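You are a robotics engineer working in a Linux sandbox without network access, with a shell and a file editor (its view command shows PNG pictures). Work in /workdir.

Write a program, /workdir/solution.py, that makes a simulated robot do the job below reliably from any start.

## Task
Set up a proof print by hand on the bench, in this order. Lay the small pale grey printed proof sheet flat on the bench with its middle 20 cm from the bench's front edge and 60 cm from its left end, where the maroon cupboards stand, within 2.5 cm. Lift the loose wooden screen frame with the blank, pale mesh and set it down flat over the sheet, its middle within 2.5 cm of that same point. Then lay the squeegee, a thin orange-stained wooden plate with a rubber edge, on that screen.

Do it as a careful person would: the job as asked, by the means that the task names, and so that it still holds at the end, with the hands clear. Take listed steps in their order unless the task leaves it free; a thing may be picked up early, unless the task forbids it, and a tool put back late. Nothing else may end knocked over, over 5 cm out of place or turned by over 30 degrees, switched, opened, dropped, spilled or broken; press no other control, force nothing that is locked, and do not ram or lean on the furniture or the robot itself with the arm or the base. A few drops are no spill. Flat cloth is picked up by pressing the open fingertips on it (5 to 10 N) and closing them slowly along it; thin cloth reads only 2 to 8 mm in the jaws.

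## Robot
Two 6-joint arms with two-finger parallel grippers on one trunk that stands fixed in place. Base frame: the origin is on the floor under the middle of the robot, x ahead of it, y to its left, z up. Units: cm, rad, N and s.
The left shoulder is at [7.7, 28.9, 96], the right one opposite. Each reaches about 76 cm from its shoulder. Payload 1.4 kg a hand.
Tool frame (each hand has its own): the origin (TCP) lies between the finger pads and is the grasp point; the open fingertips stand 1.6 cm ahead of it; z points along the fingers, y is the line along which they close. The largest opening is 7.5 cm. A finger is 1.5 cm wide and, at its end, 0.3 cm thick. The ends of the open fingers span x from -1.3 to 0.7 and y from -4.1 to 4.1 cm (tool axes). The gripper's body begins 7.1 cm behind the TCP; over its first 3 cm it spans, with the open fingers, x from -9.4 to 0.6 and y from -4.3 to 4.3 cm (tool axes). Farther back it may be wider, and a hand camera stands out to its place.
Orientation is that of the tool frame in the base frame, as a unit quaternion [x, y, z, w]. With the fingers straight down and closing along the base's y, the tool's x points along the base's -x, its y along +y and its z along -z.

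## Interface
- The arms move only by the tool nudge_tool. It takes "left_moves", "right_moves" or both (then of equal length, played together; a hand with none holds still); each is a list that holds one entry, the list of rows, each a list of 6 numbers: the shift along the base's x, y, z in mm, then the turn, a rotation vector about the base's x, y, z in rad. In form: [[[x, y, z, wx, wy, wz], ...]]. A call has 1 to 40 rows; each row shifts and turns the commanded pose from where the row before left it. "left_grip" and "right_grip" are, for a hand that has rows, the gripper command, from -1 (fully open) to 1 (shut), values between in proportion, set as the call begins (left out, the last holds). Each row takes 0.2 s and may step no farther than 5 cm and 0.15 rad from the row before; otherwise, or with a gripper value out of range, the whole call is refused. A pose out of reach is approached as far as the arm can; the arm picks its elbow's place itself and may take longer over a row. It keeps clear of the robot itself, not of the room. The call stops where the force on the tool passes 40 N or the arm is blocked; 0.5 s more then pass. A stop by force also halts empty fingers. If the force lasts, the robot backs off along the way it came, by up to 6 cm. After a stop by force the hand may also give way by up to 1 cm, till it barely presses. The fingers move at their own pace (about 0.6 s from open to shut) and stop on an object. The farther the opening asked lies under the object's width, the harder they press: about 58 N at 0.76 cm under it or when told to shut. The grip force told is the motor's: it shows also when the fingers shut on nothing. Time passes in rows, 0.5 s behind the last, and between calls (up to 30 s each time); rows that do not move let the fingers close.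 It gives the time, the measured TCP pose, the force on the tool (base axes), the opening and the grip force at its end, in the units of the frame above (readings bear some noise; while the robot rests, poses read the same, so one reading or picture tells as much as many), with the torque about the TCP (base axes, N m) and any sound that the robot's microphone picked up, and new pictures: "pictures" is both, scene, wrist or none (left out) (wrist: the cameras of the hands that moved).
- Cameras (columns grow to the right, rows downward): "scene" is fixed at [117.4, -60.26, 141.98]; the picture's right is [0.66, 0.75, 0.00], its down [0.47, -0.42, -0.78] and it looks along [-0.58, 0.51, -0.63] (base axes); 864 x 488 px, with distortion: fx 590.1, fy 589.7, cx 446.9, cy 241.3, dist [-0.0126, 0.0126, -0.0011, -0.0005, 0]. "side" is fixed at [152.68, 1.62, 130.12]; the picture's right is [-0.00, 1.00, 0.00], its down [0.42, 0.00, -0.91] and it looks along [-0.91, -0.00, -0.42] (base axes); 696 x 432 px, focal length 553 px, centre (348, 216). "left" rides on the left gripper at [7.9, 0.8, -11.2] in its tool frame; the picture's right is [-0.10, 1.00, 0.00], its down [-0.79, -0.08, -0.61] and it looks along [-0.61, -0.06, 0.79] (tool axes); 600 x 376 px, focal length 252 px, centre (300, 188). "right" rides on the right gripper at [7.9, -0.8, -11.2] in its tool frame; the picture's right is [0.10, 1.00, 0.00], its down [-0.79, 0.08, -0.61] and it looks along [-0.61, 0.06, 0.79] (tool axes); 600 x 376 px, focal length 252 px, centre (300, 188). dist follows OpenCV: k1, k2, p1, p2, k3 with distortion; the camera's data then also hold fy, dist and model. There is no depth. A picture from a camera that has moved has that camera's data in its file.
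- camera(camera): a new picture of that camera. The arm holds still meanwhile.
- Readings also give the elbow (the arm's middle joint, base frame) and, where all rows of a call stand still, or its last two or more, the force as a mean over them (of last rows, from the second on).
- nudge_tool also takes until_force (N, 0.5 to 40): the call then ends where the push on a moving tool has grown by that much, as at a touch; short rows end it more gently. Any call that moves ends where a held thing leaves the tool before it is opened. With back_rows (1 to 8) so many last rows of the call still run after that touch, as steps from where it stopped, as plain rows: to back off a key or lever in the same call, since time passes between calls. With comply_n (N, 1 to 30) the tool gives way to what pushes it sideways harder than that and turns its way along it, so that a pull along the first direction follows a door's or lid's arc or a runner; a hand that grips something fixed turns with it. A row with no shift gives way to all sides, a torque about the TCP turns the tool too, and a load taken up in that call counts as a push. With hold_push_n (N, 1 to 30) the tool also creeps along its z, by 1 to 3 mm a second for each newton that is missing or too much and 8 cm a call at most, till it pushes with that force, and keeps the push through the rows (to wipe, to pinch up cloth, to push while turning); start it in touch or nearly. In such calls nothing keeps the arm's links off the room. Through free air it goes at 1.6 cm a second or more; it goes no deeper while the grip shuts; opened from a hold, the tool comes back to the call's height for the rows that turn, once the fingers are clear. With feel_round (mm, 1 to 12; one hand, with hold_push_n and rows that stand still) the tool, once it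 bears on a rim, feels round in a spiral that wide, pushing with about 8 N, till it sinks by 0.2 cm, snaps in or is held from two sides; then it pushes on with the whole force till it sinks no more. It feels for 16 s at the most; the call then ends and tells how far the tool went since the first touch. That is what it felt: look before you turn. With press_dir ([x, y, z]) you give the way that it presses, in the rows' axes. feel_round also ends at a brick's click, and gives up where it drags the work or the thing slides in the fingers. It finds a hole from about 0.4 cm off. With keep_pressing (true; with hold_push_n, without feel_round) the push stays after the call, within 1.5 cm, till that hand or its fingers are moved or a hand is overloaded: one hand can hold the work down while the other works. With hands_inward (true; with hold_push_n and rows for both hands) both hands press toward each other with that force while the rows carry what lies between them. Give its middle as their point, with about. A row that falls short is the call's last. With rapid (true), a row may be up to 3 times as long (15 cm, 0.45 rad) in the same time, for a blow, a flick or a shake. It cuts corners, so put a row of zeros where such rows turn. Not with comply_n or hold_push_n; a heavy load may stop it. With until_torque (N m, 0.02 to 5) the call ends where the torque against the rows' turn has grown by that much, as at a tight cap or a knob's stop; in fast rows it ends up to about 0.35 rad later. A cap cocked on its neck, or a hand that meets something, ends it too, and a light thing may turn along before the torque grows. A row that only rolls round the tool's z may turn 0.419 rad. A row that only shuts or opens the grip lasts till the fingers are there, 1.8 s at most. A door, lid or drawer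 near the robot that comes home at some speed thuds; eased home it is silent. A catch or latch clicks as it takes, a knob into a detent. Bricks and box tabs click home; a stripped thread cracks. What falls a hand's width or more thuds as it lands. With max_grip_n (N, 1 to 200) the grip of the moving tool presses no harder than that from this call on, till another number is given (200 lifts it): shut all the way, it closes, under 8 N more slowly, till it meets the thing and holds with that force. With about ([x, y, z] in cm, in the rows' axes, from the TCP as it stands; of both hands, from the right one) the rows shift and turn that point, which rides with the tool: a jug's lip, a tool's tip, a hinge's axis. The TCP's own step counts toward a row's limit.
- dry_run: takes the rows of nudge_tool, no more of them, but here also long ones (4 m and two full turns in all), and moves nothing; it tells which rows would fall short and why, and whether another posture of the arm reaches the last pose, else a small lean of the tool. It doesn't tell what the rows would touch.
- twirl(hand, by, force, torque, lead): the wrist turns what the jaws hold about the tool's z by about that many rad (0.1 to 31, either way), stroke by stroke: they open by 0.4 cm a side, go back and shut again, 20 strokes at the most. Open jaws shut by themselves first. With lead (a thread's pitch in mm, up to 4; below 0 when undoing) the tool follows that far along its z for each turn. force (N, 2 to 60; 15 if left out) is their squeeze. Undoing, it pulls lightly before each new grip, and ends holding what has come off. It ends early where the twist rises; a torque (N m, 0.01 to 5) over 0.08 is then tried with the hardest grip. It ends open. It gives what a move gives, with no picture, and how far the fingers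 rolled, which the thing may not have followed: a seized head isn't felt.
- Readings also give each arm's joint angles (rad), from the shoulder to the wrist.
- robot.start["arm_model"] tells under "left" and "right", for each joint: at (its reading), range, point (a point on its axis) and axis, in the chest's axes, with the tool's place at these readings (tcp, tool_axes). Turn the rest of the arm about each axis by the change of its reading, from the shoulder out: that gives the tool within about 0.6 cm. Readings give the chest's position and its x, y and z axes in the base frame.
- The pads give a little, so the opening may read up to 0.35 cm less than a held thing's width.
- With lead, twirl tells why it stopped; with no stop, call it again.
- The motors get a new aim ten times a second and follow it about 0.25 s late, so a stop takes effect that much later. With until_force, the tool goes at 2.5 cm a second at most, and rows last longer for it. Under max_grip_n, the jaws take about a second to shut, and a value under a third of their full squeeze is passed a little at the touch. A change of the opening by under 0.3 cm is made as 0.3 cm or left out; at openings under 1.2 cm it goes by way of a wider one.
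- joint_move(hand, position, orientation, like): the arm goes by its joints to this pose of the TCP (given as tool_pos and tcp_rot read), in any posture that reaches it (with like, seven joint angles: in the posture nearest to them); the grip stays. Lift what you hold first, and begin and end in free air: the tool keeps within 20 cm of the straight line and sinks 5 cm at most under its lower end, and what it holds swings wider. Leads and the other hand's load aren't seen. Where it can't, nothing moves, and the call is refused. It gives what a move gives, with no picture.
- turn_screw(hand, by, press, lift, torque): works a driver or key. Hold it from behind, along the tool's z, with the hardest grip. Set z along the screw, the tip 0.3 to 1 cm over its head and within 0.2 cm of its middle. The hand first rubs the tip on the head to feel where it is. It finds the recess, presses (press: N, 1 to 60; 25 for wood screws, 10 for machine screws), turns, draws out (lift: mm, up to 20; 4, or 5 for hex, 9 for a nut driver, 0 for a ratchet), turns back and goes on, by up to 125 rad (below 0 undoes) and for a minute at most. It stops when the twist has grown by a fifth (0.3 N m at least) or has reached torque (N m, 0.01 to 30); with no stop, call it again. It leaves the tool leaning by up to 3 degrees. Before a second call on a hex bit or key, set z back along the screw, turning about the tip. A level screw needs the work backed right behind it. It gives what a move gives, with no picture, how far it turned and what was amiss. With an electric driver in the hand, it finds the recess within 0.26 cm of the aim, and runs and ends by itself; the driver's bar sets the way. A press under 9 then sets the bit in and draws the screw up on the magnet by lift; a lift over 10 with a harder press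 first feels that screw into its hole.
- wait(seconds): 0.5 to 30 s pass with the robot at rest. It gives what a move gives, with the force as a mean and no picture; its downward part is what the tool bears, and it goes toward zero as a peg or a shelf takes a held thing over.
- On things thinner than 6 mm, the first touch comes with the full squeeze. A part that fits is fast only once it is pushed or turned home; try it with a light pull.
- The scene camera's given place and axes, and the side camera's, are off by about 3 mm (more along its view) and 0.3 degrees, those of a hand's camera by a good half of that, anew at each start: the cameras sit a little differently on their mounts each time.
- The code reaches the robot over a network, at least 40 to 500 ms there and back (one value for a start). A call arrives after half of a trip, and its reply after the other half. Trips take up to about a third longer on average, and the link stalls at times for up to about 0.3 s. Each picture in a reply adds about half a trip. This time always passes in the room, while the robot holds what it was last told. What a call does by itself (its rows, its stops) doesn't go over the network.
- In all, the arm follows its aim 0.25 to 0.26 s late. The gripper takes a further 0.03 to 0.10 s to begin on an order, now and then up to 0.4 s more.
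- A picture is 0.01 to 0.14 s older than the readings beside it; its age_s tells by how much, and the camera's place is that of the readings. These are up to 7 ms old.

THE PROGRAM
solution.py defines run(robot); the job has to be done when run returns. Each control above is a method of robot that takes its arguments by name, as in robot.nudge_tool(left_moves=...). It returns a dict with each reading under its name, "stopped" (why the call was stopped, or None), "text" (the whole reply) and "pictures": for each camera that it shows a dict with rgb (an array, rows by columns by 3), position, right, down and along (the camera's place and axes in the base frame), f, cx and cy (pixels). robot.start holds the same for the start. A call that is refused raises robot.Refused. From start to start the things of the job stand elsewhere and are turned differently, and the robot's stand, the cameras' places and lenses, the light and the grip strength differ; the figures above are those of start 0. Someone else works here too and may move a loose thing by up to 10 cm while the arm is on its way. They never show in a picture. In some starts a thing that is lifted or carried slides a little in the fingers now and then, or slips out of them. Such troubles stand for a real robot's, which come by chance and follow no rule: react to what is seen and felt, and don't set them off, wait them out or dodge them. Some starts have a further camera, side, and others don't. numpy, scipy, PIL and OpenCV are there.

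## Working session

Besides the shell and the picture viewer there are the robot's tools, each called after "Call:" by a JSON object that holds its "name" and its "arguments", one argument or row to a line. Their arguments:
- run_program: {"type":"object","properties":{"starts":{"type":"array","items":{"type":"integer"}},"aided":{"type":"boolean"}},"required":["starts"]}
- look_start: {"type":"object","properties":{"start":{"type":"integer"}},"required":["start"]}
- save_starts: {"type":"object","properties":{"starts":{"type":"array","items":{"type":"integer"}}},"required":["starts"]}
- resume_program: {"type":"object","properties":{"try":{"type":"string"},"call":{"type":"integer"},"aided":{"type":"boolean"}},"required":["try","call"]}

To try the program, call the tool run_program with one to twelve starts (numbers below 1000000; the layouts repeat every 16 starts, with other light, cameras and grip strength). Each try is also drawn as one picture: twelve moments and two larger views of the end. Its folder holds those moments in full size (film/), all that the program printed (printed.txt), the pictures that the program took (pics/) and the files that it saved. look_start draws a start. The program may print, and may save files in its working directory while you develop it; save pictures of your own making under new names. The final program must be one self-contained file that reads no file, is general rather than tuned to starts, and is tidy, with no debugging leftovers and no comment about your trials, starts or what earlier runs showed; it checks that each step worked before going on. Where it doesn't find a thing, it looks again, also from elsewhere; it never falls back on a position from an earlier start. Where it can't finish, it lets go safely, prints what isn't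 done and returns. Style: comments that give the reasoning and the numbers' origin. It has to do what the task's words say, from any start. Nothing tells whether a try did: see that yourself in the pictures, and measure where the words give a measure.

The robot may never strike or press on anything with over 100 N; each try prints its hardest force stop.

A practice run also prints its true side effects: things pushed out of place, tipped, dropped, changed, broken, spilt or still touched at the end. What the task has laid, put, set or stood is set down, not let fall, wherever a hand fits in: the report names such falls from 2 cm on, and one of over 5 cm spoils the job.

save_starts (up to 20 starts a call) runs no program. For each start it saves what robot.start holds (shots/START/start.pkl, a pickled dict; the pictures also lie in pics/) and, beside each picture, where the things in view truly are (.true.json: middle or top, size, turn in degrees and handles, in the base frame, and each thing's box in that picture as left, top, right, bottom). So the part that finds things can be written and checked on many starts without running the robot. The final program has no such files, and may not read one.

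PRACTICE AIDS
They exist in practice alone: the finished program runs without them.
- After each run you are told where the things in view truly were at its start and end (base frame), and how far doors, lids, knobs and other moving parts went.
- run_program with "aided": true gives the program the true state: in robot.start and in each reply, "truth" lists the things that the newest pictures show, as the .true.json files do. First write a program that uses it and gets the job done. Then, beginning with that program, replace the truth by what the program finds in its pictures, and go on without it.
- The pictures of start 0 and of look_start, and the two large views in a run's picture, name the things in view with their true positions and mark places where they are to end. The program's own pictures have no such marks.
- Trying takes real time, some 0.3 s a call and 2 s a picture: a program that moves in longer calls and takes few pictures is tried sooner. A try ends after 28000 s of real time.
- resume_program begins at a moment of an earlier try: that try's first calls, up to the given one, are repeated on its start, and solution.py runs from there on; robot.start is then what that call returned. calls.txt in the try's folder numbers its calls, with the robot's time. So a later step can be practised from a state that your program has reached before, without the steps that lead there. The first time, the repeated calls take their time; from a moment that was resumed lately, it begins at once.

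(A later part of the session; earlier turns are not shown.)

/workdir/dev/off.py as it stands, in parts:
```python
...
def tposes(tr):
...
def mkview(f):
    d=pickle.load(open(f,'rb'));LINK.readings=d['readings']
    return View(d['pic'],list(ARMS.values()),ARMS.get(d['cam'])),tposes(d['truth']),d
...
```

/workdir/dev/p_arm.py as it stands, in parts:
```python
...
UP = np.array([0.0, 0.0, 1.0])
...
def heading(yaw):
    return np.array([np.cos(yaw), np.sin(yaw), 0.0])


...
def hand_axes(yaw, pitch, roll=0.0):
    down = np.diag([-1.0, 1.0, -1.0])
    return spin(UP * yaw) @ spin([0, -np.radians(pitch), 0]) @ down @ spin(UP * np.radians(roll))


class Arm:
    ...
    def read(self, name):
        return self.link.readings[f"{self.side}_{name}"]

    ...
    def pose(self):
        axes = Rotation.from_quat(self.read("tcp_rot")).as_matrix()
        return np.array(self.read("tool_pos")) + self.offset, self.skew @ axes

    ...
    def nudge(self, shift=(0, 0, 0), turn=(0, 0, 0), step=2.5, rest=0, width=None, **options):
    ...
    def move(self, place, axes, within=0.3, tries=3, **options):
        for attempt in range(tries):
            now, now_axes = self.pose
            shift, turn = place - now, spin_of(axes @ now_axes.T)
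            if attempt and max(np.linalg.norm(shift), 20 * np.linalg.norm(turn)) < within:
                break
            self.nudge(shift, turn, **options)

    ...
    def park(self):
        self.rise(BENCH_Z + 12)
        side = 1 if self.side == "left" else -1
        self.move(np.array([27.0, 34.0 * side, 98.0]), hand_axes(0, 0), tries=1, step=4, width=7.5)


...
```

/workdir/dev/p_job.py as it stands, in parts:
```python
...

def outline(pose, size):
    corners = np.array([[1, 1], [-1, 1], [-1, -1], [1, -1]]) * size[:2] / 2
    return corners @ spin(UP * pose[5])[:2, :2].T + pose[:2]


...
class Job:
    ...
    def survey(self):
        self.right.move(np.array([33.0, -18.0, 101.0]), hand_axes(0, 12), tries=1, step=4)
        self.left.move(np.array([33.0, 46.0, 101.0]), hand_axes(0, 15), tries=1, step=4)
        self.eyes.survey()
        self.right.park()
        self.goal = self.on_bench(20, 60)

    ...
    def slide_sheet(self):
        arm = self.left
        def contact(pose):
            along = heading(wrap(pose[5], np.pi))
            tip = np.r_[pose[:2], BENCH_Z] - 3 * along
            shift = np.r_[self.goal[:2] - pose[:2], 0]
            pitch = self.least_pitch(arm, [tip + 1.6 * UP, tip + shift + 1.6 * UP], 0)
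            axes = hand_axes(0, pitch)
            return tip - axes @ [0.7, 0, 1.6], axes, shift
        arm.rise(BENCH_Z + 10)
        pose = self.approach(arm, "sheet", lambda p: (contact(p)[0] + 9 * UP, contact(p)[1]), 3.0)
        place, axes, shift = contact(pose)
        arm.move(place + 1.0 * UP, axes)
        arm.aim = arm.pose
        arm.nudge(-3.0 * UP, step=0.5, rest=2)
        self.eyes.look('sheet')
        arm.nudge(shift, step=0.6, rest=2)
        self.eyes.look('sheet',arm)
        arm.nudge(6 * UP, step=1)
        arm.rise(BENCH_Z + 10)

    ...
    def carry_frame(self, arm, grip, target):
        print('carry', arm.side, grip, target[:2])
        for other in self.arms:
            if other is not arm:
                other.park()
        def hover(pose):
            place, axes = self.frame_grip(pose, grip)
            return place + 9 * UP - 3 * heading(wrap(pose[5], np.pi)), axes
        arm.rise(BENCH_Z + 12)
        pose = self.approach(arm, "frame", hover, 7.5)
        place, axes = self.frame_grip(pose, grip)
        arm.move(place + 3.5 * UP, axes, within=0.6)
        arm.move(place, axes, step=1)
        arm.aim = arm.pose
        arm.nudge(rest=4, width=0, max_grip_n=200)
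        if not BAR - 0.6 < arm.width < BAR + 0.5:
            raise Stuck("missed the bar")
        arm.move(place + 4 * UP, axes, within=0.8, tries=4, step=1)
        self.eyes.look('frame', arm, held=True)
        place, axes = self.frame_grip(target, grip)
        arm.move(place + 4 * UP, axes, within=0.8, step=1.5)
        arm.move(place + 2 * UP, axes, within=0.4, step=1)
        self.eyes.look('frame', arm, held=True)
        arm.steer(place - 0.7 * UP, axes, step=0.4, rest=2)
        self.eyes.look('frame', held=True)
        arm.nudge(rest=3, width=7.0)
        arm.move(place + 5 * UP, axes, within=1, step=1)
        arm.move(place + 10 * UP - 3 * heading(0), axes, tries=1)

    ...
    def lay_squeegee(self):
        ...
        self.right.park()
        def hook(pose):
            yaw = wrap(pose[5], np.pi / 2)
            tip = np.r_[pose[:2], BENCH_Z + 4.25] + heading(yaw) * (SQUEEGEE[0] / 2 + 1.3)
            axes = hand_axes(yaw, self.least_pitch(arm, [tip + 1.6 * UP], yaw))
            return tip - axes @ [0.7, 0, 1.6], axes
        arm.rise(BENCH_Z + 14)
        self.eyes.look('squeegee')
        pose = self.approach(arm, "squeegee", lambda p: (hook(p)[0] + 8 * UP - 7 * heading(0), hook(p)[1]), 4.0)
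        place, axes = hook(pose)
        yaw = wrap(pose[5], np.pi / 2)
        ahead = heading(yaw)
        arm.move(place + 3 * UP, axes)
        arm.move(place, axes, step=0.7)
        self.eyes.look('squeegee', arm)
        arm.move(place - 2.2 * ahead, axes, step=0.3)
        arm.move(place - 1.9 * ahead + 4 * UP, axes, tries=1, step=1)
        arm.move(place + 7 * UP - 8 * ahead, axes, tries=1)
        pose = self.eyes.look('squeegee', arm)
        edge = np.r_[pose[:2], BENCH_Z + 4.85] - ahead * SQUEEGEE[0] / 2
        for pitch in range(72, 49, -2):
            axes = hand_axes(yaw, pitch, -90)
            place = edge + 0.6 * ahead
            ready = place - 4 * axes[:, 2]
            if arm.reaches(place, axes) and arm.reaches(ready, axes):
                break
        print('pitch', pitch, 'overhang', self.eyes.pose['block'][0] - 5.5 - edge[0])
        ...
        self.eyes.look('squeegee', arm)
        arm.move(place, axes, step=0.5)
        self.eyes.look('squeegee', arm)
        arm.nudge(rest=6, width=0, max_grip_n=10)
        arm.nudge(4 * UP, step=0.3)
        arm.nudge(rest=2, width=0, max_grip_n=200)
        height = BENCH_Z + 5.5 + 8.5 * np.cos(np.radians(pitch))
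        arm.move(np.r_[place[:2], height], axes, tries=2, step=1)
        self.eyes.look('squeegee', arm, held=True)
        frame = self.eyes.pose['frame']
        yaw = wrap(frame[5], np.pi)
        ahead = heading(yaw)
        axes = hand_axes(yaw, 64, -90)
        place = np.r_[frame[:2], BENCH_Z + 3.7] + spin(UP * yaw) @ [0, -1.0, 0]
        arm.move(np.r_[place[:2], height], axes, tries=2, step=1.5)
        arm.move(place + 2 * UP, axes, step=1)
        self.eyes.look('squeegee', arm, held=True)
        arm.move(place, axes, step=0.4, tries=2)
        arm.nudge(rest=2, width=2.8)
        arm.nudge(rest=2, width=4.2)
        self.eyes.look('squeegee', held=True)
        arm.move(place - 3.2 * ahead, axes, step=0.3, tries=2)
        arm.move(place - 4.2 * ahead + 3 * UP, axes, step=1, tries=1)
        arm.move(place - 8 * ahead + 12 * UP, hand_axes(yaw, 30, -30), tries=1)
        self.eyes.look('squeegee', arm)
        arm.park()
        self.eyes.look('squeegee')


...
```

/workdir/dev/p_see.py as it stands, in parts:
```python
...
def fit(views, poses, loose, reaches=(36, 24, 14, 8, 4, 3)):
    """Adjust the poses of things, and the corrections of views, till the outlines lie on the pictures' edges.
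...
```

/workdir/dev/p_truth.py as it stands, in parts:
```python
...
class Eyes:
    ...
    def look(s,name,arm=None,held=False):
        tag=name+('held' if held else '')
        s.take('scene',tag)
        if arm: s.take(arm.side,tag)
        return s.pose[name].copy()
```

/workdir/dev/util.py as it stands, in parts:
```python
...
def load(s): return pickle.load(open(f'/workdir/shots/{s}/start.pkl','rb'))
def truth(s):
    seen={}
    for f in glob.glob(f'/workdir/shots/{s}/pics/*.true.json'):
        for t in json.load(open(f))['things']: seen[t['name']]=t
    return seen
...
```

View /workdir/pics/m1.png

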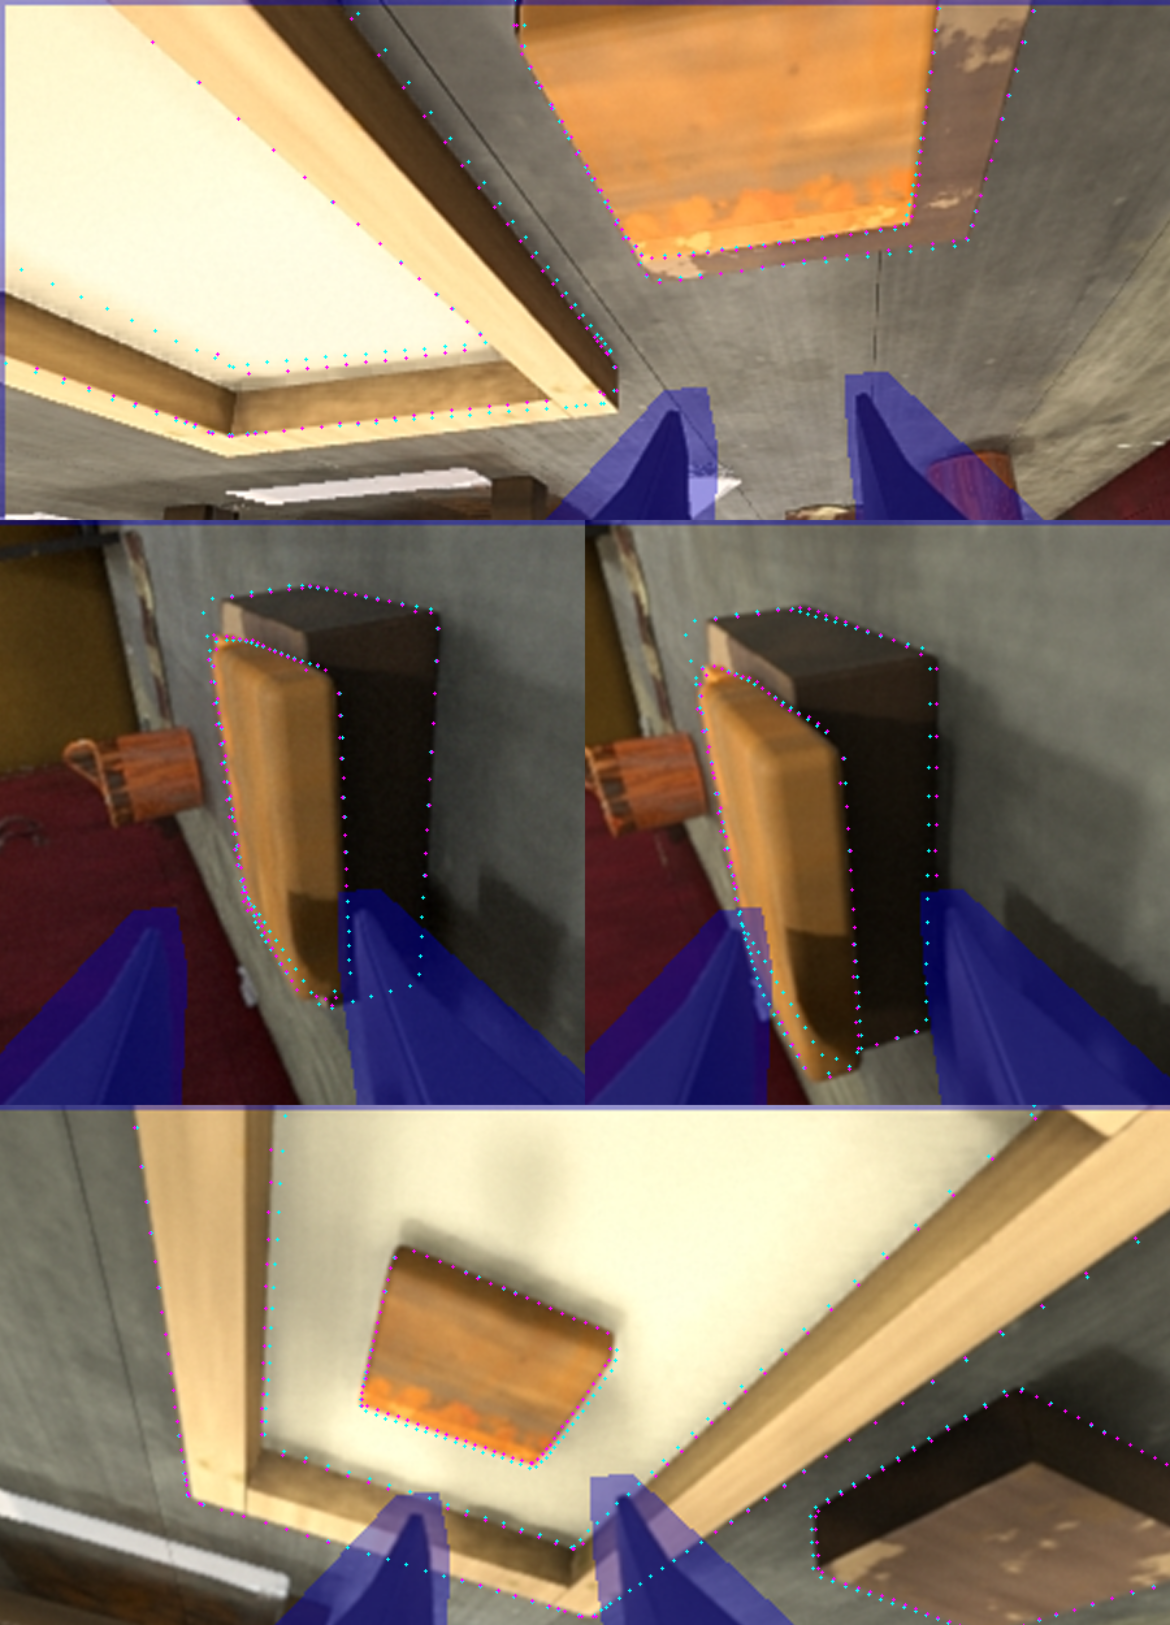

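```bash
cd /workdir/dev; cat > t2.py <<'E'
from off import *
rng=np.random.default_rng(0)
for f in ['008_start0/look_031*','008_start2/look_043*','008_start12/look_051*']:
  f=glob.glob('/workdir/runs/'+f)[0]
  for names in (['frame','block','squeegee'],['frame','block'],['frame'],['block'],['squeegee']):
    v,P,d=mkview(f);P={k:P[k] for k in names if k in P}
    if not P: continue
    res=[]
    for i in range(12):
        v.fix=rng.normal(size=6)*np.r_[.5,.5,.5,.04,.04,.04]
        s=fit([v],P,{v:np.r_[1,1,1,.1,.1,.1]},reaches=(36,24,14,8,8,4,4,3,3))
        res.append((sum(x[0] for x in s.values()),sum(x[1] for x in s.values()),v.fix.copy()))
    res.sort(key=lambda r:-r[0])
    print(f[-45:],names)
    for r in res[::4]: print('    ',r[0],r[1],r[2][:3],np.degrees(r[2][3:]))
E
python3 t2.py
```

```text
ir/runs/008_start0/look_031_left_squeegee.pkl ['frame', 'block', 'squeegee']
     142.0 194.0 [-0.71  0.5   0.53] [ 0.12 -4.06 -1.34]
     142.0 194.0 [-0.71  0.5   0.53] [ 0.12 -4.06 -1.34]
     142.0 194.0 [-0.71  0.5   0.53] [ 0.11 -4.06 -1.34]
ir/runs/008_start0/look_031_left_squeegee.pkl ['frame', 'block']
     91.0 139.0 [-0.21  0.66  0.54] [-0.3  -3.33 -1.71]
     91.0 139.0 [-0.21  0.66  0.54] [-0.3  -3.33 -1.71]
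     91.0 139.0 [-0.21  0.66  0.54] [-0.3  -3.33 -1.71]
ir/runs/008_start0/look_031_left_squeegee.pkl ['frame']
     67.0 100.0 [-0.23  1.46  1.87] [ 0.79 -2.61 -2.57]
     67.0 100.0 [-0.23  1.46  1.87] [ 0.79 -2.61 -2.57]
     67.0 100.0 [-0.23  1.46  1.87] [ 0.79 -2.61 -2.57]
ir/runs/008_start0/look_031_left_squeegee.pkl ['block']
     39.0 40.0 [-0.28  0.14  0.58] [ 1.86 -3.16 -1.75]
     39.0 40.0 [-0.28  0.14  0.58] [ 1.86 -3.16 -1.75]
     39.0 40.0 [-0.28  0.14  0.58] [ 1.86 -3.16 -1.75]
ir/runs/008_start0/look_031_left_squeegee.pkl ['squeegee']
     50.0 50.0 [0.27 0.44 0.62] [ 0.24 -0.53 -2.4 ]
     50.0 50.0 [0.27 0.44 0.62] [ 0.24 -0.53 -2.4 ]
     50.0 50.0 [0.27 0.44 0.62] [ 0.24 -0.53 -2.4 ]
ir/runs/008_start2/look_043_left_squeegee.pkl ['frame', 'block', 'squeegee']
     102.0 114.0 [-1.07 -0.07  1.89] [ 0.9  -0.08  0.02]
     102.0 114.0 [-1.07 -0.07  1.89] [ 0.9  -0.08  0.02]
     102.0 114.0 [-1.07 -0.07  1.89] [ 0.9  -0.08  0.02]
ir/runs/008_start2/look_043_left_squeegee.pkl ['frame', 'block']
     50.0 58.0 [0.17 0.12 0.81] [ 1.17 -2.45 -0.33]
     50.0 58.0 [0.17 0.12 0.82] [ 1.17 -2.45 -0.33]
     50.0 58.0 [0.17 0.12 0.81] [ 1.17 -2.45 -0.33]
ir/runs/008_start2/look_043_left_squeegee.pkl ['frame']
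     0.0 0.0 [0. 0. 0.] [0. 0. 0.]
     0.0 0.0 [0. 0. 0.] [0. 0. 0.]
     0.0 0.0 [0. 0. 0.] [0. 0. 0.]
ir/runs/008_start2/look_043_left_squeegee.pkl ['block']
     50.0 58.0 [0.17 0.12 0.81] [ 1.17 -2.45 -0.33]
     50.0 58.0 [0.17 0.12 0.82] [ 1.17 -2.45 -0.33]
     50.0 58.0 [0.17 0.12 0.81] [ 1.17 -2.45 -0.33]
ir/runs/008_start2/look_043_left_squeegee.pkl ['squeegee']
     62.0 64.0 [-1.04 -0.33  1.82] [ 1.66 -0.44  1.54]
     62.0 64.0 [-1.04 -0.33  1.82] [ 1.66 -0.44  1.54]
     62.0 64.0 [-1.04 -0.33  1.82] [ 1.66 -0.45  1.54]
r/runs/008_start12/look_051_left_squeegee.pkl ['frame', 'block', 'squeegee']
     87.0 103.0 [ 1.34 -0.27 -0.91] [-1.47  5.18  0.94]
     87.0 103.0 [ 1.34 -0.27 -0.91] [-1.47  5.18  0.93]
     87.0 103.0 [ 1.34 -0.27 -0.91] [-1.47  5.18  0.94]
r/runs/008_start12/look_051_left_squeegee.pkl ['frame', 'block']
     42.0 53.0 [ 1.39 -0.43 -0.43] [-1.08  6.96  1.35]
     42.0 53.0 [ 1.39 -0.43 -0.43] [-1.09  6.96  1.35]
     42.0 53.0 [ 1.39 -0.43 -0.43] [-1.09  6.96  1.35]
r/runs/008_start12/look_051_left_squeegee.pkl ['frame']
     0.0 0.0 [0. 0. 0.] [0. 0. 0.]
     0.0 0.0 [0. 0. 0.] [0. 0. 0.]
     0.0 0.0 [0. 0. 0.] [0. 0. 0.]
r/runs/008_start12/look_051_left_squeegee.pkl ['block']
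     42.0 53.0 [ 1.39 -0.43 -0.43] [-1.08  6.96  1.35]
     42.0 53.0 [ 1.39 -0.43 -0.43] [-1.08  6.96  1.35]
     42.0 53.0 [ 1.39 -0.43 -0.43] [-1.08  6.95  1.35]
r/runs/008_start12/look_051_left_squeegee.pkl ['squeegee']
     54.0 57.0 [ 0.86 -0.39 -0.73] [-1.75  5.59  1.02]
     54.0 57.0 [ 0.86 -0.39 -0.73] [-1.76  5.59  1.01]
     54.0 57.0 [ 0.86 -0.39 -0.73] [-1.75  5.59  1.02]
```

```bash
cd /workdir/dev; python3 - <<'E'
s=open('p_job.py').read()
s=s[s.index('def outline'):]
s=s.replace("""        arm.nudge(-3.0 * UP, step=0.5, rest=2)
        self.eyes.look('sheet')
        arm.nudge(shift, step=0.6, rest=2)
        self.eyes.look('sheet',arm)
        arm.nudge(6 * UP, step=1)
""","""        press = dict(hold_push_n=4, press_dir=[0, 0, -1])
        arm.nudge(rest=6, **press)
        end = arm.pose[0] + shift
        for _ in range(3):
            left = (end - arm.pose[0]) * (1, 1, 0)
            if np.linalg.norm(left) > 0.3:
                arm.nudge(left, step=0.6, **press)
        arm.nudge(5 * UP, step=1)
""")
s=s.replace("hook(p)[0] + 8 * UP - 7 * heading(0)","hook(p)[0] + 9 * UP - 13 * heading(0)")
s=s.replace("""        self.eyes.look('squeegee', arm)
        arm.move(place - 2.2 * ahead, axes, step=0.3)
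        arm.move(place - 1.9 * ahead + 4 * UP, axes, tries=1, step=1)
        arm.move(place + 7 * UP - 8 * ahead, axes, tries=1)
""","""        arm.move(place - 2.7 * ahead, axes, step=0.3)
        arm.nudge(2 * ahead + 0.5 * UP, step=0.5)
        arm.nudge(4 * UP, step=1)
        arm.move(place + 9 * UP - 13 * ahead, axes, tries=1)
""")
s=s.replace("""        self.eyes.look('squeegee', arm, held=True)
        frame =""","""        self.eyes.look('squeegee', arm, held=True)
        print('held', arm.width)
        frame =""")
s=s.replace("""        self.eyes.look('squeegee', arm, held=True)
        arm.move(place, axes, step=0.4""","""        self.eyes.look('squeegee', arm, held=True)
        print('held', arm.width)
        arm.move(place, axes, step=0.4""")
s=s.replace("""        self.eyes.look('squeegee', held=True)
""","").replace("""        self.eyes.look('frame', held=True)
""","        print('held', arm.width)\n")
s=s.replace("""        arm.park()
        self.eyes.look('squeegee')
""","""        arm.move(np.array([33.0, 46.0, 101.0]), hand_axes(0, 20), tries=1, step=4, width=7.5)
        self.eyes.look('squeegee', arm)
""").replace("hand_axes(0, 15), tries=1, step=4)","hand_axes(0, 20), tries=1, step=4)")
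open('p_job.py','w').write('\n\n'+s)
E
cat p_arm.py p_see.py p_truth.py p_job.py > ../solution.py; python3 -c "import ast;ast.parse(open('/workdir/solution.py').read())"
```

```text
(no output)
```

Call:
{"name": "run_program", "arguments": {
  "starts": [17,19,21,22,23,24,25,26],
  "aided": true
}}

```text
start 17: the program ran to its end; ended at 223 s after 210 calls; force stops 0; side effects: none; picture: runs/009_start17/film.png
truly, at the start (base frame, cm): proof sheet middle [50.0, 31.0, 75.1], its own corners [[42.5, 34.5, 75.0], [43.6, 25.8, 75.0], [57.5, 27.5, 75.0], [56.4, 36.2, 75.0]], 100% lying open; front bench strip top [52.5, 17.0, 75.0], turned -90.0 degrees; blank spare screen middle [54.2, -7.8, 76.6], turned 0.0 degrees; stained squeegee middle [55.9, 45.0, 79.8], turned -90.0 degrees; wooden offcut middle [58.0, 46.0, 77.0], turned -90.0 degrees; rubber band middle [63.2, -42.5, 75.2]
truly, at the end (base frame, cm): proof sheet middle [60.0, 20.9, 75.0], its own corners [[52.6, 24.7, 75.0], [53.4, 15.9, 75.0], [67.3, 17.2, 75.0], [66.5, 25.9, 75.0]], 100% lying open; front bench strip top [52.5, 17.0, 75.0], turned -90.0 degrees; blank spare screen middle [58.6, 21.3, 76.6], turned -3.0 degrees; stained squeegee middle [62.1, 19.9, 76.1], turned -101.0 degrees; wooden offcut middle [58.0, 46.0, 77.0], turned -90.0 degrees; rubber band middle [63.2, -42.5, 75.2]; rubber band middle [60.0, -51.9, 75.2]
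truly, parts that move: left bench drawer slides from 0 (shut) to 320 (open) mm: 0 at the start, 0 to 0 on the way, 0 at the end
sheet miss [-10.  10.]
sheet miss [-1.2  0. ]
sheet miss [ 0.  -0.1]
frame miss [ -5.8 -28.8]
carry left (0, 1, 30) [60. 21.]
held 2.99
frame miss [-1.4  0.4]
carry left (0, 1, 30) [60. 21.]
held 2.99
frame miss [-1.4  0.3]
carry left (0, 1, 30) [60. 21.]
held 2.99
frame miss [-1.2  0.3]
carry left (0, 1, 30) [60. 21.]
held 2.99
frame miss [-1.2  0.3]
carry left (0, 1, 30) [60. 21.]
held 2.99
pitch 72 overhang 3.0500000000000043
held 1.64
held 1.64

start 19: the program ran to its end; ended at 199 s after 137 calls; force stops 0; side effects: none; picture: runs/009_start19/film.png
truly, at the start (base frame, cm): proof sheet middle [50.0, 26.0, 75.1], its own corners [[42.5, 29.5, 75.0], [43.6, 20.8, 75.0], [57.5, 22.5, 75.0], [56.4, 31.2, 75.0]], 100% lying open; front bench strip top [52.5, 12.0, 75.0], turned -90.0 degrees; blank spare screen middle [55.8, -25.1, 76.6], turned 0.0 degrees; stained squeegee middle [55.9, 40.0, 79.8], turned -90.0 degrees; wooden offcut middle [58.0, 41.0, 77.0], turned -90.0 degrees
truly, at the end (base frame, cm): proof sheet middle [59.4, 16.3, 75.0], its own corners [[52.0, 19.9, 75.0], [52.9, 11.2, 75.0], [66.8, 12.7, 75.0], [65.9, 21.4, 75.0]], 100% lying open; front bench strip top [52.5, 12.0, 75.0], turned -90.0 degrees; blank spare screen middle [59.1, 16.3, 76.6], turned 4.0 degrees; stained squeegee middle [62.1, 16.0, 76.1], turned -79.0 degrees; wooden offcut middle [57.8, 41.0, 77.0], turned -90.0 degrees; rubber band middle [63.2, -47.5, 75.2]
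truly, parts that move: left bench drawer slides from 0 (shut) to 320 (open) mm: 0 at the start, 0 to 0 on the way, 0 at the end
sheet miss [-10.  10.]
sheet miss [-1.2  0.7]
sheet miss [-0.6  0.3]
frame miss [ -4.2 -41.1]
carry right (0, -1, 30) [60. -6.]
held 2.96
frame miss [ -0.5 -22.7]
carry left (2, 1, 35) [60. 16.]
held 2.96
frame miss [-0.9  0.3]
pitch 70 overhang 3.3500000000000014
held 1.63
held 1.63

start 21: the program ran to its end; ended at 189 s after 142 calls; force stops 0; side effects: none; picture: runs/009_start21/film.png
truly, at the start (base frame, cm): proof sheet middle [50.0, 21.0, 75.1], its own corners [[42.5, 24.5, 75.0], [43.6, 15.8, 75.0], [57.5, 17.5, 75.0], [56.4, 26.2, 75.0]], 100% lying open; front bench strip top [52.5, 7.0, 75.0], turned -90.0 degrees; blank spare screen middle [55.6, -26.2, 76.6], turned 0.0 degrees; stained squeegee middle [55.9, 35.0, 79.8], turned -90.0 degrees; wooden offcut middle [58.0, 36.0, 77.0], turned -90.0 degrees; left bench drawer middle [57.5, 18.5, 59.6], slid to 0.0 (shut 0.0, open 32.0)
truly, at the end (base frame, cm): proof sheet middle [59.8, 11.0, 75.0], its own corners [[52.3, 14.5, 75.0], [53.4, 5.8, 75.0], [67.3, 7.6, 75.0], [66.2, 16.3, 75.0]], 100% lying open; front bench strip top [52.5, 7.0, 75.0], turned -90.0 degrees; blank spare screen middle [59.5, 10.9, 76.6], turned -3.0 degrees; stained squeegee middle [51.4, 36.2, 77.8], turned -90.0 degrees; wooden offcut middle [59.8, 36.0, 77.0], turned -90.0 degrees
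truly, parts that move: left bench drawer slides from 0 (shut) to 320 (open) mm: 0 at the start, 0 to 0 on the way, 0 at the end; press lamp switch turns from -12 (shut) to 12 (open) degrees: -12 at the start, -12 to -12 on the way, -12 at the end
sheet miss [-10.  10.]
sheet miss [-1.4  0.5]
sheet miss [-0.2  0. ]
frame miss [ -4.4 -37.2]
carry right (0, -1, 30) [ 60. -11.]
held 2.99
frame miss [ -0.1 -22.7]
carry left (4, 1, 35) [60. 11.]
held 2.99
frame miss [ 0.5 -0.3]
pitch 64 overhang 7.850000000000001
held 0.0
held 0.0

start 22: the program ran to its end; ended at 210 s after 198 calls; force stops 0; side effects: none; picture: runs/009_start22/film.png
truly, at the start (base frame, cm): proof sheet middle [45.0, 21.0, 75.1], its own corners [[37.5, 24.5, 75.0], [38.6, 15.8, 75.0], [52.5, 17.5, 75.0], [51.4, 26.2, 75.0]], 100% lying open; front bench strip top [47.5, 7.0, 75.0], turned -90.0 degrees; blank spare screen middle [58.4, -11.0, 76.6], turned 0.0 degrees; stained squeegee middle [50.9, 35.0, 79.8], turned -90.0 degrees; wooden offcut middle [53.0, 36.0, 77.0], turned -90.0 degrees; left bench drawer middle [52.5, 18.5, 59.6], slid to 0.0 (shut 0.0, open 32.0)
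truly, at the end (base frame, cm): proof sheet middle [54.8, 11.6, 75.0], its own corners [[47.1, 14.6, 75.0], [48.8, 5.9, 75.0], [62.5, 8.6, 75.0], [60.9, 17.2, 75.0]], 100% lying open; front bench strip top [47.5, 7.0, 75.0], turned -90.0 degrees; blank spare screen middle [53.4, 11.2, 76.6], turned -5.0 degrees; stained squeegee middle [57.0, 9.7, 76.1], turned -106.0 degrees; wooden offcut middle [52.9, 36.0, 77.0], turned -90.0 degrees; rubber band middle [58.2, -52.5, 75.2]
truly, parts that move: left bench drawer slides from 0 (shut) to 320 (open) mm: 0 at the start, 0 to 0 on the way, 0 at the end
sheet miss [-10.  10.]
sheet miss [-0.1  0.6]
frame miss [  3.4 -22. ]
carry left (2, 1, 35) [55. 11.]
held 2.97
frame miss [-1.2 -0.1]
carry left (0, 1, 20) [55. 11.]
held 2.97
frame miss [-1.2  0.3]
carry left (0, 1, 20) [55. 11.]
held 2.97
frame miss [-1.4  0.2]
carry left (0, 1, 20) [55. 11.]
held 2.97
frame miss [-1.7  0.2]
carry left (0, 1, 20) [55. 11.]
held 2.97
pitch 64 overhang 3.1499999999999986
held 1.65
held 1.65

start 23: the program ran to its end; ended at 118 s after 102 calls; force stops 0; side effects: none; picture: runs/009_start23/film.png
truly, at the start (base frame, cm): proof sheet middle [45.0, 26.0, 75.1], its own corners [[37.5, 29.5, 75.0], [38.6, 20.8, 75.0], [52.5, 22.5, 75.0], [51.4, 31.2, 75.0]], 100% lying open; front bench strip top [47.5, 12.0, 75.0], turned -90.0 degrees; blank spare screen middle [47.9, -16.9, 76.6], turned 0.0 degrees; stained squeegee middle [50.9, 40.0, 79.8], turned -90.0 degrees; wooden offcut middle [53.0, 41.0, 77.0], turned -90.0 degrees; left bench drawer middle [52.5, 23.5, 59.6], slid to 0.0 (shut 0.0, open 32.0)
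truly, at the end (base frame, cm): proof sheet middle [54.8, 16.2, 75.0], its own corners [[47.3, 19.7, 75.0], [48.4, 11.0, 75.0], [62.3, 12.7, 75.0], [61.2, 21.5, 75.0]], 100% lying open; front bench strip top [47.5, 12.0, 75.0], turned -90.0 degrees; blank spare screen middle [54.2, 16.2, 76.6], turned 1.0 degrees; stained squeegee middle [56.9, 15.6, 76.1], turned -87.0 degrees; wooden offcut middle [52.9, 41.0, 77.0], turned -90.0 degrees; rubber band middle [58.2, -47.4, 75.2]; rubber band middle [55.1, -56.9, 75.2]; rubber band middle [59.9, -50.1, 75.1]; rubber band middle [56.1, -57.9, 75.2]; rubber band middle [57.1, -57.7, 75.1]
truly, parts that move: left bench drawer slides from 0 (shut) to 320 (open) mm: 0 at the start, 0 to 0 on the way, 0 at the end
sheet miss [-10.  10.]
sheet miss [-0.2  0.2]
frame miss [ -7.1 -32.9]
carry left (0, 1, 30) [55. 16.]
held 2.98
frame miss [-0.8  0.2]
pitch 68 overhang 3.450000000000003
held 1.63
held 1.63

start 24: the program ran to its end; ended at 166 s after 140 calls; force stops 0; side effects: none; picture: runs/009_start24/film.png
truly, at the start (base frame, cm): proof sheet middle [50.0, 26.0, 75.1], its own corners [[42.5, 29.5, 75.0], [43.6, 20.8, 75.0], [57.5, 22.5, 75.0], [56.4, 31.2, 75.0]], 100% lying open; front bench strip top [52.5, 12.0, 75.0], turned -90.0 degrees; blank spare screen middle [58.7, -24.2, 76.6], turned 0.0 degrees; stained squeegee middle [55.9, 40.0, 79.8], turned -90.0 degrees; wooden offcut middle [58.0, 41.0, 77.0], turned -90.0 degrees; left bench drawer middle [57.5, 23.5, 59.6], slid to 0.0 (shut 0.0, open 32.0)
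truly, at the end (base frame, cm): proof sheet middle [60.1, 15.8, 75.0], its own corners [[52.6, 19.4, 75.0], [53.6, 10.7, 75.0], [67.5, 12.3, 75.0], [66.5, 21.0, 75.0]], 100% lying open; front bench strip top [52.5, 12.0, 75.0], turned -90.0 degrees; blank spare screen middle [59.4, 16.7, 76.6], turned 3.0 degrees; stained squeegee middle [62.3, 16.3, 76.1], turned -80.0 degrees; wooden offcut middle [57.9, 41.0, 77.0], turned -90.0 degrees
truly, parts that move: left bench drawer slides from 0 (shut) to 320 (open) mm: 0 at the start, 0 to 0 on the way, 0 at the end; press lamp switch turns from -12 (shut) to 12 (open) degrees: -12 at the start, -12 to -12 on the way, -12 at the end
sheet miss [-10.  10.]
sheet miss [-1.5  0.3]
sheet miss [ 0.1 -0.2]
frame miss [ -1.3 -40.2]
carry right (0, -1, 30) [60. -6.]
held 2.99
frame miss [ -0.2 -22.5]
carry left (2, 1, 35) [60. 16.]
held 2.99
frame miss [-0.6  0.7]
pitch 70 overhang 3.75
held 1.66
held 1.66

start 25: the program ran to its end; ended at 134 s after 111 calls; force stops 0; side effects: none; picture: runs/009_start25/film.png
truly, at the start (base frame, cm): proof sheet middle [50.0, 26.0, 75.1], its own corners [[42.5, 29.5, 75.0], [43.6, 20.8, 75.0], [57.5, 22.5, 75.0], [56.4, 31.2, 75.0]], 100% lying open; front bench strip top [52.5, 12.0, 75.0], turned -90.0 degrees; blank spare screen middle [56.5, -12.8, 76.6], turned 0.0 degrees; stained squeegee middle [55.9, 40.0, 79.8], turned -90.0 degrees; wooden offcut middle [58.0, 41.0, 77.0], turned -90.0 degrees
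truly, at the end (base frame, cm): proof sheet middle [60.2, 16.0, 75.0], its own corners [[52.9, 19.8, 75.0], [53.5, 11.1, 75.0], [67.5, 12.1, 75.0], [66.9, 20.9, 75.0]], 100% lying open; front bench strip top [52.5, 12.0, 75.0], turned -90.0 degrees; blank spare screen middle [59.4, 16.4, 76.6], turned 2.0 degrees; stained squeegee middle [62.7, 15.6, 76.1], turned -81.0 degrees; wooden offcut middle [57.8, 41.0, 77.0], turned -90.0 degrees; rubber band middle [63.2, -47.5, 75.2]
truly, parts that move: left bench drawer slides from 0 (shut) to 320 (open) mm: 0 at the start, 0 to 0 on the way, 0 at the end
sheet miss [-10.  10.]
sheet miss [-1.2  0.5]
sheet miss [0.2 0. ]
frame miss [ -3.5 -28.8]
carry left (2, 1, 35) [60. 16.]
held 2.98
frame miss [-0.6  0.4]
pitch 70 overhang 3.1499999999999986
held 1.64
held 1.64

start 26: the program ran to its end; ended at 193 s after 120 calls; force stops 0; side effects: none; picture: runs/009_start26/film.png
truly, at the start (base frame, cm): proof sheet middle [45.0, 26.0, 75.1], its own corners [[37.5, 29.5, 75.0], [38.6, 20.8, 75.0], [52.5, 22.5, 75.0], [51.4, 31.2, 75.0]], 100% lying open; front bench strip top [47.5, 12.0, 75.0], turned -90.0 degrees; blank spare screen middle [54.0, -25.0, 76.6], turned 0.0 degrees; stained squeegee middle [50.9, 40.0, 79.8], turned -90.0 degrees; wooden offcut middle [53.0, 41.0, 77.0], turned -90.0 degrees
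truly, at the end (base frame, cm): proof sheet middle [55.0, 16.2, 75.0], its own corners [[47.5, 19.7, 75.0], [48.6, 11.0, 75.0], [62.5, 12.8, 75.0], [61.4, 21.5, 75.0]], 100% lying open; front bench strip top [47.5, 12.0, 75.0], turned -90.0 degrees; blank spare screen middle [54.3, 16.4, 76.6], turned 1.0 degrees; stained squeegee middle [57.9, 15.4, 76.1], turned -87.0 degrees; wooden offcut middle [52.9, 41.0, 77.0], turned -90.0 degrees; rubber band middle [58.2, -47.4, 75.2]; rubber band middle [55.1, -56.9, 75.2]; rubber band middle [59.9, -50.1, 75.1]; rubber band middle [56.1, -57.9, 75.2]; rubber band middle [57.1, -57.7, 75.1]
truly, parts that move: left bench drawer slides from 0 (shut) to 320 (open) mm: 0 at the start, 0 to 0 on the way, 0 at the end; press lamp switch turns from -12 (shut) to 12 (open) degrees: -12 at the start, -12 to -12 on the way, -12 at the end
sheet miss [-10.  10.]
sheet miss [0.  0.2]
frame miss [ -1. -41.]
carry right (0, -1, 20) [55. -6.]
held 2.98
frame miss [ -0.2 -22.1]
carry left (0, 1, 30) [55. 16.]
held 2.98
frame miss [-0.7  0.4]
pitch 68 overhang 3.3500000000000014
held 1.61
held 1.61
```

```bash
cd /workdir/dev; python3 - <<'E'
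from off import *
for s in [17,19,21,22,23,24,25,26]:
    P0=tposes(truth(s%16).values())
    fs=sorted(glob.glob(f'/workdir/runs/009_start{s}/look*scene*'))
    d=pickle.load(open(fs[0],'rb'));P=tposes(d['truth'])
    p=d['pic'];q=load(s%16)['pictures']['scene']
    print(s,P0['frame'][:2],P['frame'][:2],'cam',np.round(p['position']),np.round(q['position']),p['rgb'].shape,round(p['f']))
E
grep -n "squeegee" -B0 -A0 ../runs/009_start21/log.txt | head -20; sed -n '/squeegee scene/,$p' ../runs/009_start21/log.txt | head -32 | cut -c1-170
```

```text
17 [54.2 -7.8] [54.2 -7.8] cam [117.   7. 170.] [136.  22. 149.] (488, 864, 3) 657
19 [ 55.8 -25.1] [ 55.8 -25.1] cam [104. -27. 172.] [133. -20. 146.] (488, 864, 3) 657
21 [ 55.6 -26.2] [ 55.6 -26.2] cam [122. -31. 157.] [143.  -2. 141.] (488, 864, 3) 657
22 [ 58.4 -11. ] [ 58.4 -11. ] cam [136.  16. 153.] [104. -55. 157.] (488, 864, 3) 657
23 [ 47.9 -16.9] [ 47.9 -16.9] cam [ 82. -61. 156.] [141. -65. 157.] (488, 864, 3) 532
24 [ 58.7 -24.2] [ 58.7 -24.2] cam [132.  58. 141.] [ 75. -57. 167.] (488, 864, 3) 657
25 [ 56.5 -12.8] [ 56.5 -12.8] cam [136.  46. 142.] [105.  48. 172.] (488, 864, 3) 657
26 [ 54. -25.] [ 54. -25.] cam [ 74. -53. 169.] [138.  28. 145.] (488, 864, 3) 469
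89:    squeegee scene squeegee [55.9, 35.0, 79.8] 0 0 [79.0, 80.7]
--
91:    squeegee scene squeegee [55.9, 35.0, 79.8] 0 0 [79.0, 80.7]
92:    squeegee left squeegee [55.9, 35.0, 79.8] 0 0 [79.0, 80.7]
--
104:    squeegee scene squeegee [48.6, 36.2, 77.8] -3 27 [75.0, 80.5]
105:    squeegee left squeegee [48.6, 36.2, 77.8] -3 27 [75.0, 80.5]
--
110:    squeegee scene squeegee [48.6, 36.2, 77.8] -3 27 [75.0, 80.5]
111:    squeegee left squeegee [48.6, 36.2, 77.8] -3 27 [75.0, 80.5]
--
113:    squeegee scene squeegee [49.7, 36.3, 77.8] 0 28 [75.0, 80.6]
114:    squeegee left squeegee [49.7, 36.3, 77.8] 0 28 [75.0, 80.6]
--
119:    squeegeeheld scene squeegee [51.4, 36.2, 77.8] 0 28 [75.0, 80.6]
120:    squeegeeheld left squeegee [51.4, 36.2, 77.8] 0 28 [75.0, 80.6]
--
125:    squeegeeheld scene squeegee [51.4, 36.2, 77.8] 0 28 [75.0, 80.6]
126:    squeegeeheld left squeegee [51.4, 36.2, 77.8] 0 28 [75.0, 80.6]
--
    squeegee scene squeegee [55.9, 35.0, 79.8] 0 0 [79.0, 80.7]
 119.4 l d=[-4.3 12.6  1.7] a=9.8 -> p=[48.71 34.85 90.14] z=[ 0.42  0.   -0.91] aim-p=[ 1.3 -1.1  4.7] F=[-2.6, -0.6, -2.6] w=3.98 q3=1.663 
    squeegee scene squeegee [55.9, 35.0, 79.8] 0 0 [79.0, 80.7]
    squeegee left squeegee [55.9, 35.0, 79.8] 0 0 [79.0, 80.7]
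 121.7 l d=[12.9  0.1 -6.1] a=0.2 -> p=[61.76 35.35 85.27] z=[ 0.45  0.   -0.89] aim-p=[ 1.2 -1.4  3.4] F=[-14.0, -1.0, -1.3] w=3.98 q3=0.902 
 122.6 l d=[-0.2 -0.4 -1.3] a=1.8 -> p=[61.6  34.89 83.91] z=[ 0.42 -0.   -0.91] aim-p=[ 1.2 -1.3  3.5] F=[-12.5, -1.2, -0.8] w=3.98 q3=0.867 
 124.3 l d=[ 0.   0.1 -2.9] a=0.1 -> p=[62.26 34.88 82.05] z=[ 0.44 -0.   -0.9 ] aim-p=[ 0.6 -1.2  2.5] F=[-7.4, -1.1, 2.2] w=3.98 q3=0.904 
 125.3 l d=[-0.7  0.1 -1.1] a=1.1 -> p=[62.25 34.92 81.81] z=[ 0.45 -0.   -0.9 ] aim-p=[-0.1 -1.1  1.6] F=[0.0, -0.6, 4.9] w=3.98 q3=0.929 
 126.4 l d=[-0.6  0.1 -0.8] a=1.5 -> p=[62.19 35.07 81.77] z=[ 0.45  0.   -0.89] aim-p=[-0.7 -1.2  0.9] F=[4.8, 0.0, 6.4] w=3.98 q3=0.937 
 129.5 l d=[-3.3 -0.1 -0.8] a=1.6 -> p=[61.24 35.04 81.73] z=[ 0.5   0.01 -0.86] aim-p=[-3.  -1.2  0.1] F=[3.2, -0.2, 4.8] w=3.98 q3=1.183 
 131.9 l d=[-2.3 -0.  -0.7] a=5.3 -> p=[60.03 35.09 81.54] z=[ 0.46  0.   -0.89] aim-p=[-4.1 -1.3 -0.4] F=[7.0, 0.0, 7.3] w=3.98 q3=1.178 
 133.6 l d=[-1.1 -0.1 -0.5] a=2.3 -> p=[59.53 35.05 81.45] z=[ 0.45  0.   -0.9 ] aim-p=[-4.7 -1.3 -0.9] F=[7.6, -0.5, 7.8] w=3.98 q3=1.192 
 135.3 l d=[2.  0.  0.5] a=0.0 -> p=[59.74 35.02 81.4 ] z=[ 0.39 -0.01 -0.92] aim-p=[-3.  -1.3 -0.3] F=[-4.9, 0.3, 7.6] w=3.98 q3=1.033 
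 136.7 l d=[0. 0. 4.] a=0.0 -> p=[55.96 34.67 82.01] z=[ 0.23 -0.02 -0.97] aim-p=[ 0.8 -1.   3.1] F=[-10.2, -1.5, -0.7] w=3.98 q3=0.997 
 138.4 l d=[-7.4  0.3  8. ] a=11.5 -> p=[48.18 34.85 88.77] z=[ 0.39  0.01 -0.92] aim-p=[ 1.3 -0.8  4.3] F=[4.6, 1.4, -1.0] w=3.98 q3=1.679 
    squeegee scene squeegee [48.6, 36.2, 77.8] -3 27 [75.0, 80.5]
    squeegee left squeegee [48.6, 36.2, 77.8] -3 27 [75.0, 80.5]
 142.0 l d=[-7.   1.4 -0.2] a=64.6 -> p=[41.16 36.43 88.97] z=[ 0.75  0.01 -0.66] aim-p=[ 1.2 -1.   3.9] F=[4.6, 2.9, -1.3] w=3.98 q3=2.52 
 143.8 l d=[-0.  -0.2 -7.4] a=33.8 -> p=[41.37 36.4  82.17] z=[ 0.91  0.01 -0.42] aim-p=[ 1.  -1.2  3.4] F=[0.7, 1.0, 5.7] w=4.48 q3=2.808 
 144.8 l d=[-0.2 -0.2 -0.6] a=1.5 -> p=[40.94 36.06 81.34] z=[ 0.89 -0.   -0.45] aim-p=[ 1.2 -1.1  3.6] F=[-1.4, -1.6, -3.7] w=4.48 q3=2.806 
 145.7 l d=[0.2 0.1 0.3] a=0.9 -> p=[41.04 36.16 81.43] z=[ 0.9  -0.   -0.44] aim-p=[ 1.4 -1.1  3.8] F=[-1.1, -1.2, 1.0] w=4.48 q3=2.803 
    squeegee scene squeegee [48.6, 36.2, 77.8] -3 27 [75.0, 80.5]
    squeegee left squeegee [48.6, 36.2, 77.8] -3 27 [75.0, 80.5]
 148.6 l d=[ 3.7  0.  -1.6] a=0.6 -> p=[44.71 36.21 80.05] z=[ 0.9  -0.   -0.43] aim-p=[ 1.4 -1.1  3.6] F=[-2.9, 0.5, 3.6] w=4.48 q3=2.66 
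    squeegee scene squeegee [49.7, 36.3, 77.8] 0 28 [75.0, 80.6]
    squeegee left squeegee [49.7, 36.3, 77.8] 0 28 [75.0, 80.6]
 153.7 l d=[0. 0. 0.] a=0.0 -> p=[44.67 36.19 79.63] z=[ 0.9  -0.   -0.44] aim-p=[ 1.4 -1.   4. ] F=[-0.5, -0.1, 1.4] w=0.0 q3=2.655 
 157.2 l d=[0. 0. 4.] a=0.0 -> p=[44.95 36.26 83.79] z=[ 0.9  -0.   -0.43] aim-p=[ 1.2 -1.1  3.9] F=[1.9, 0.8, -3.6] w=0.0 q3=2.681 
 158.5 l d=[0. 0. 0.] a=0.0 -> p=[44.94 36.26 83.78] z=[ 0.9  -0.   -0.43] aim-p=[ 1.2 -1.1  3.9] F=[1.9, 0.8, -2.9] w=0.0 q3=2.681 
 159.3 l d=[-0.2 -0.1  0.4] a=0.4 -> p=[44.84 36.21 84.28] z=[ 0.9   0.   -0.44] aim-p=[ 1.1 -1.1  3.8] F=[2.6, 2.8, -6.6] w=0.0 q3=2.686 
    squeegeeheld scene squeegee [51.4, 36.2, 77.8] 0 28 [75.0, 80.6]
    squeegeeheld left squeegee [51.4, 36.2, 77.8] 0 28 [75.0, 80.6]
```

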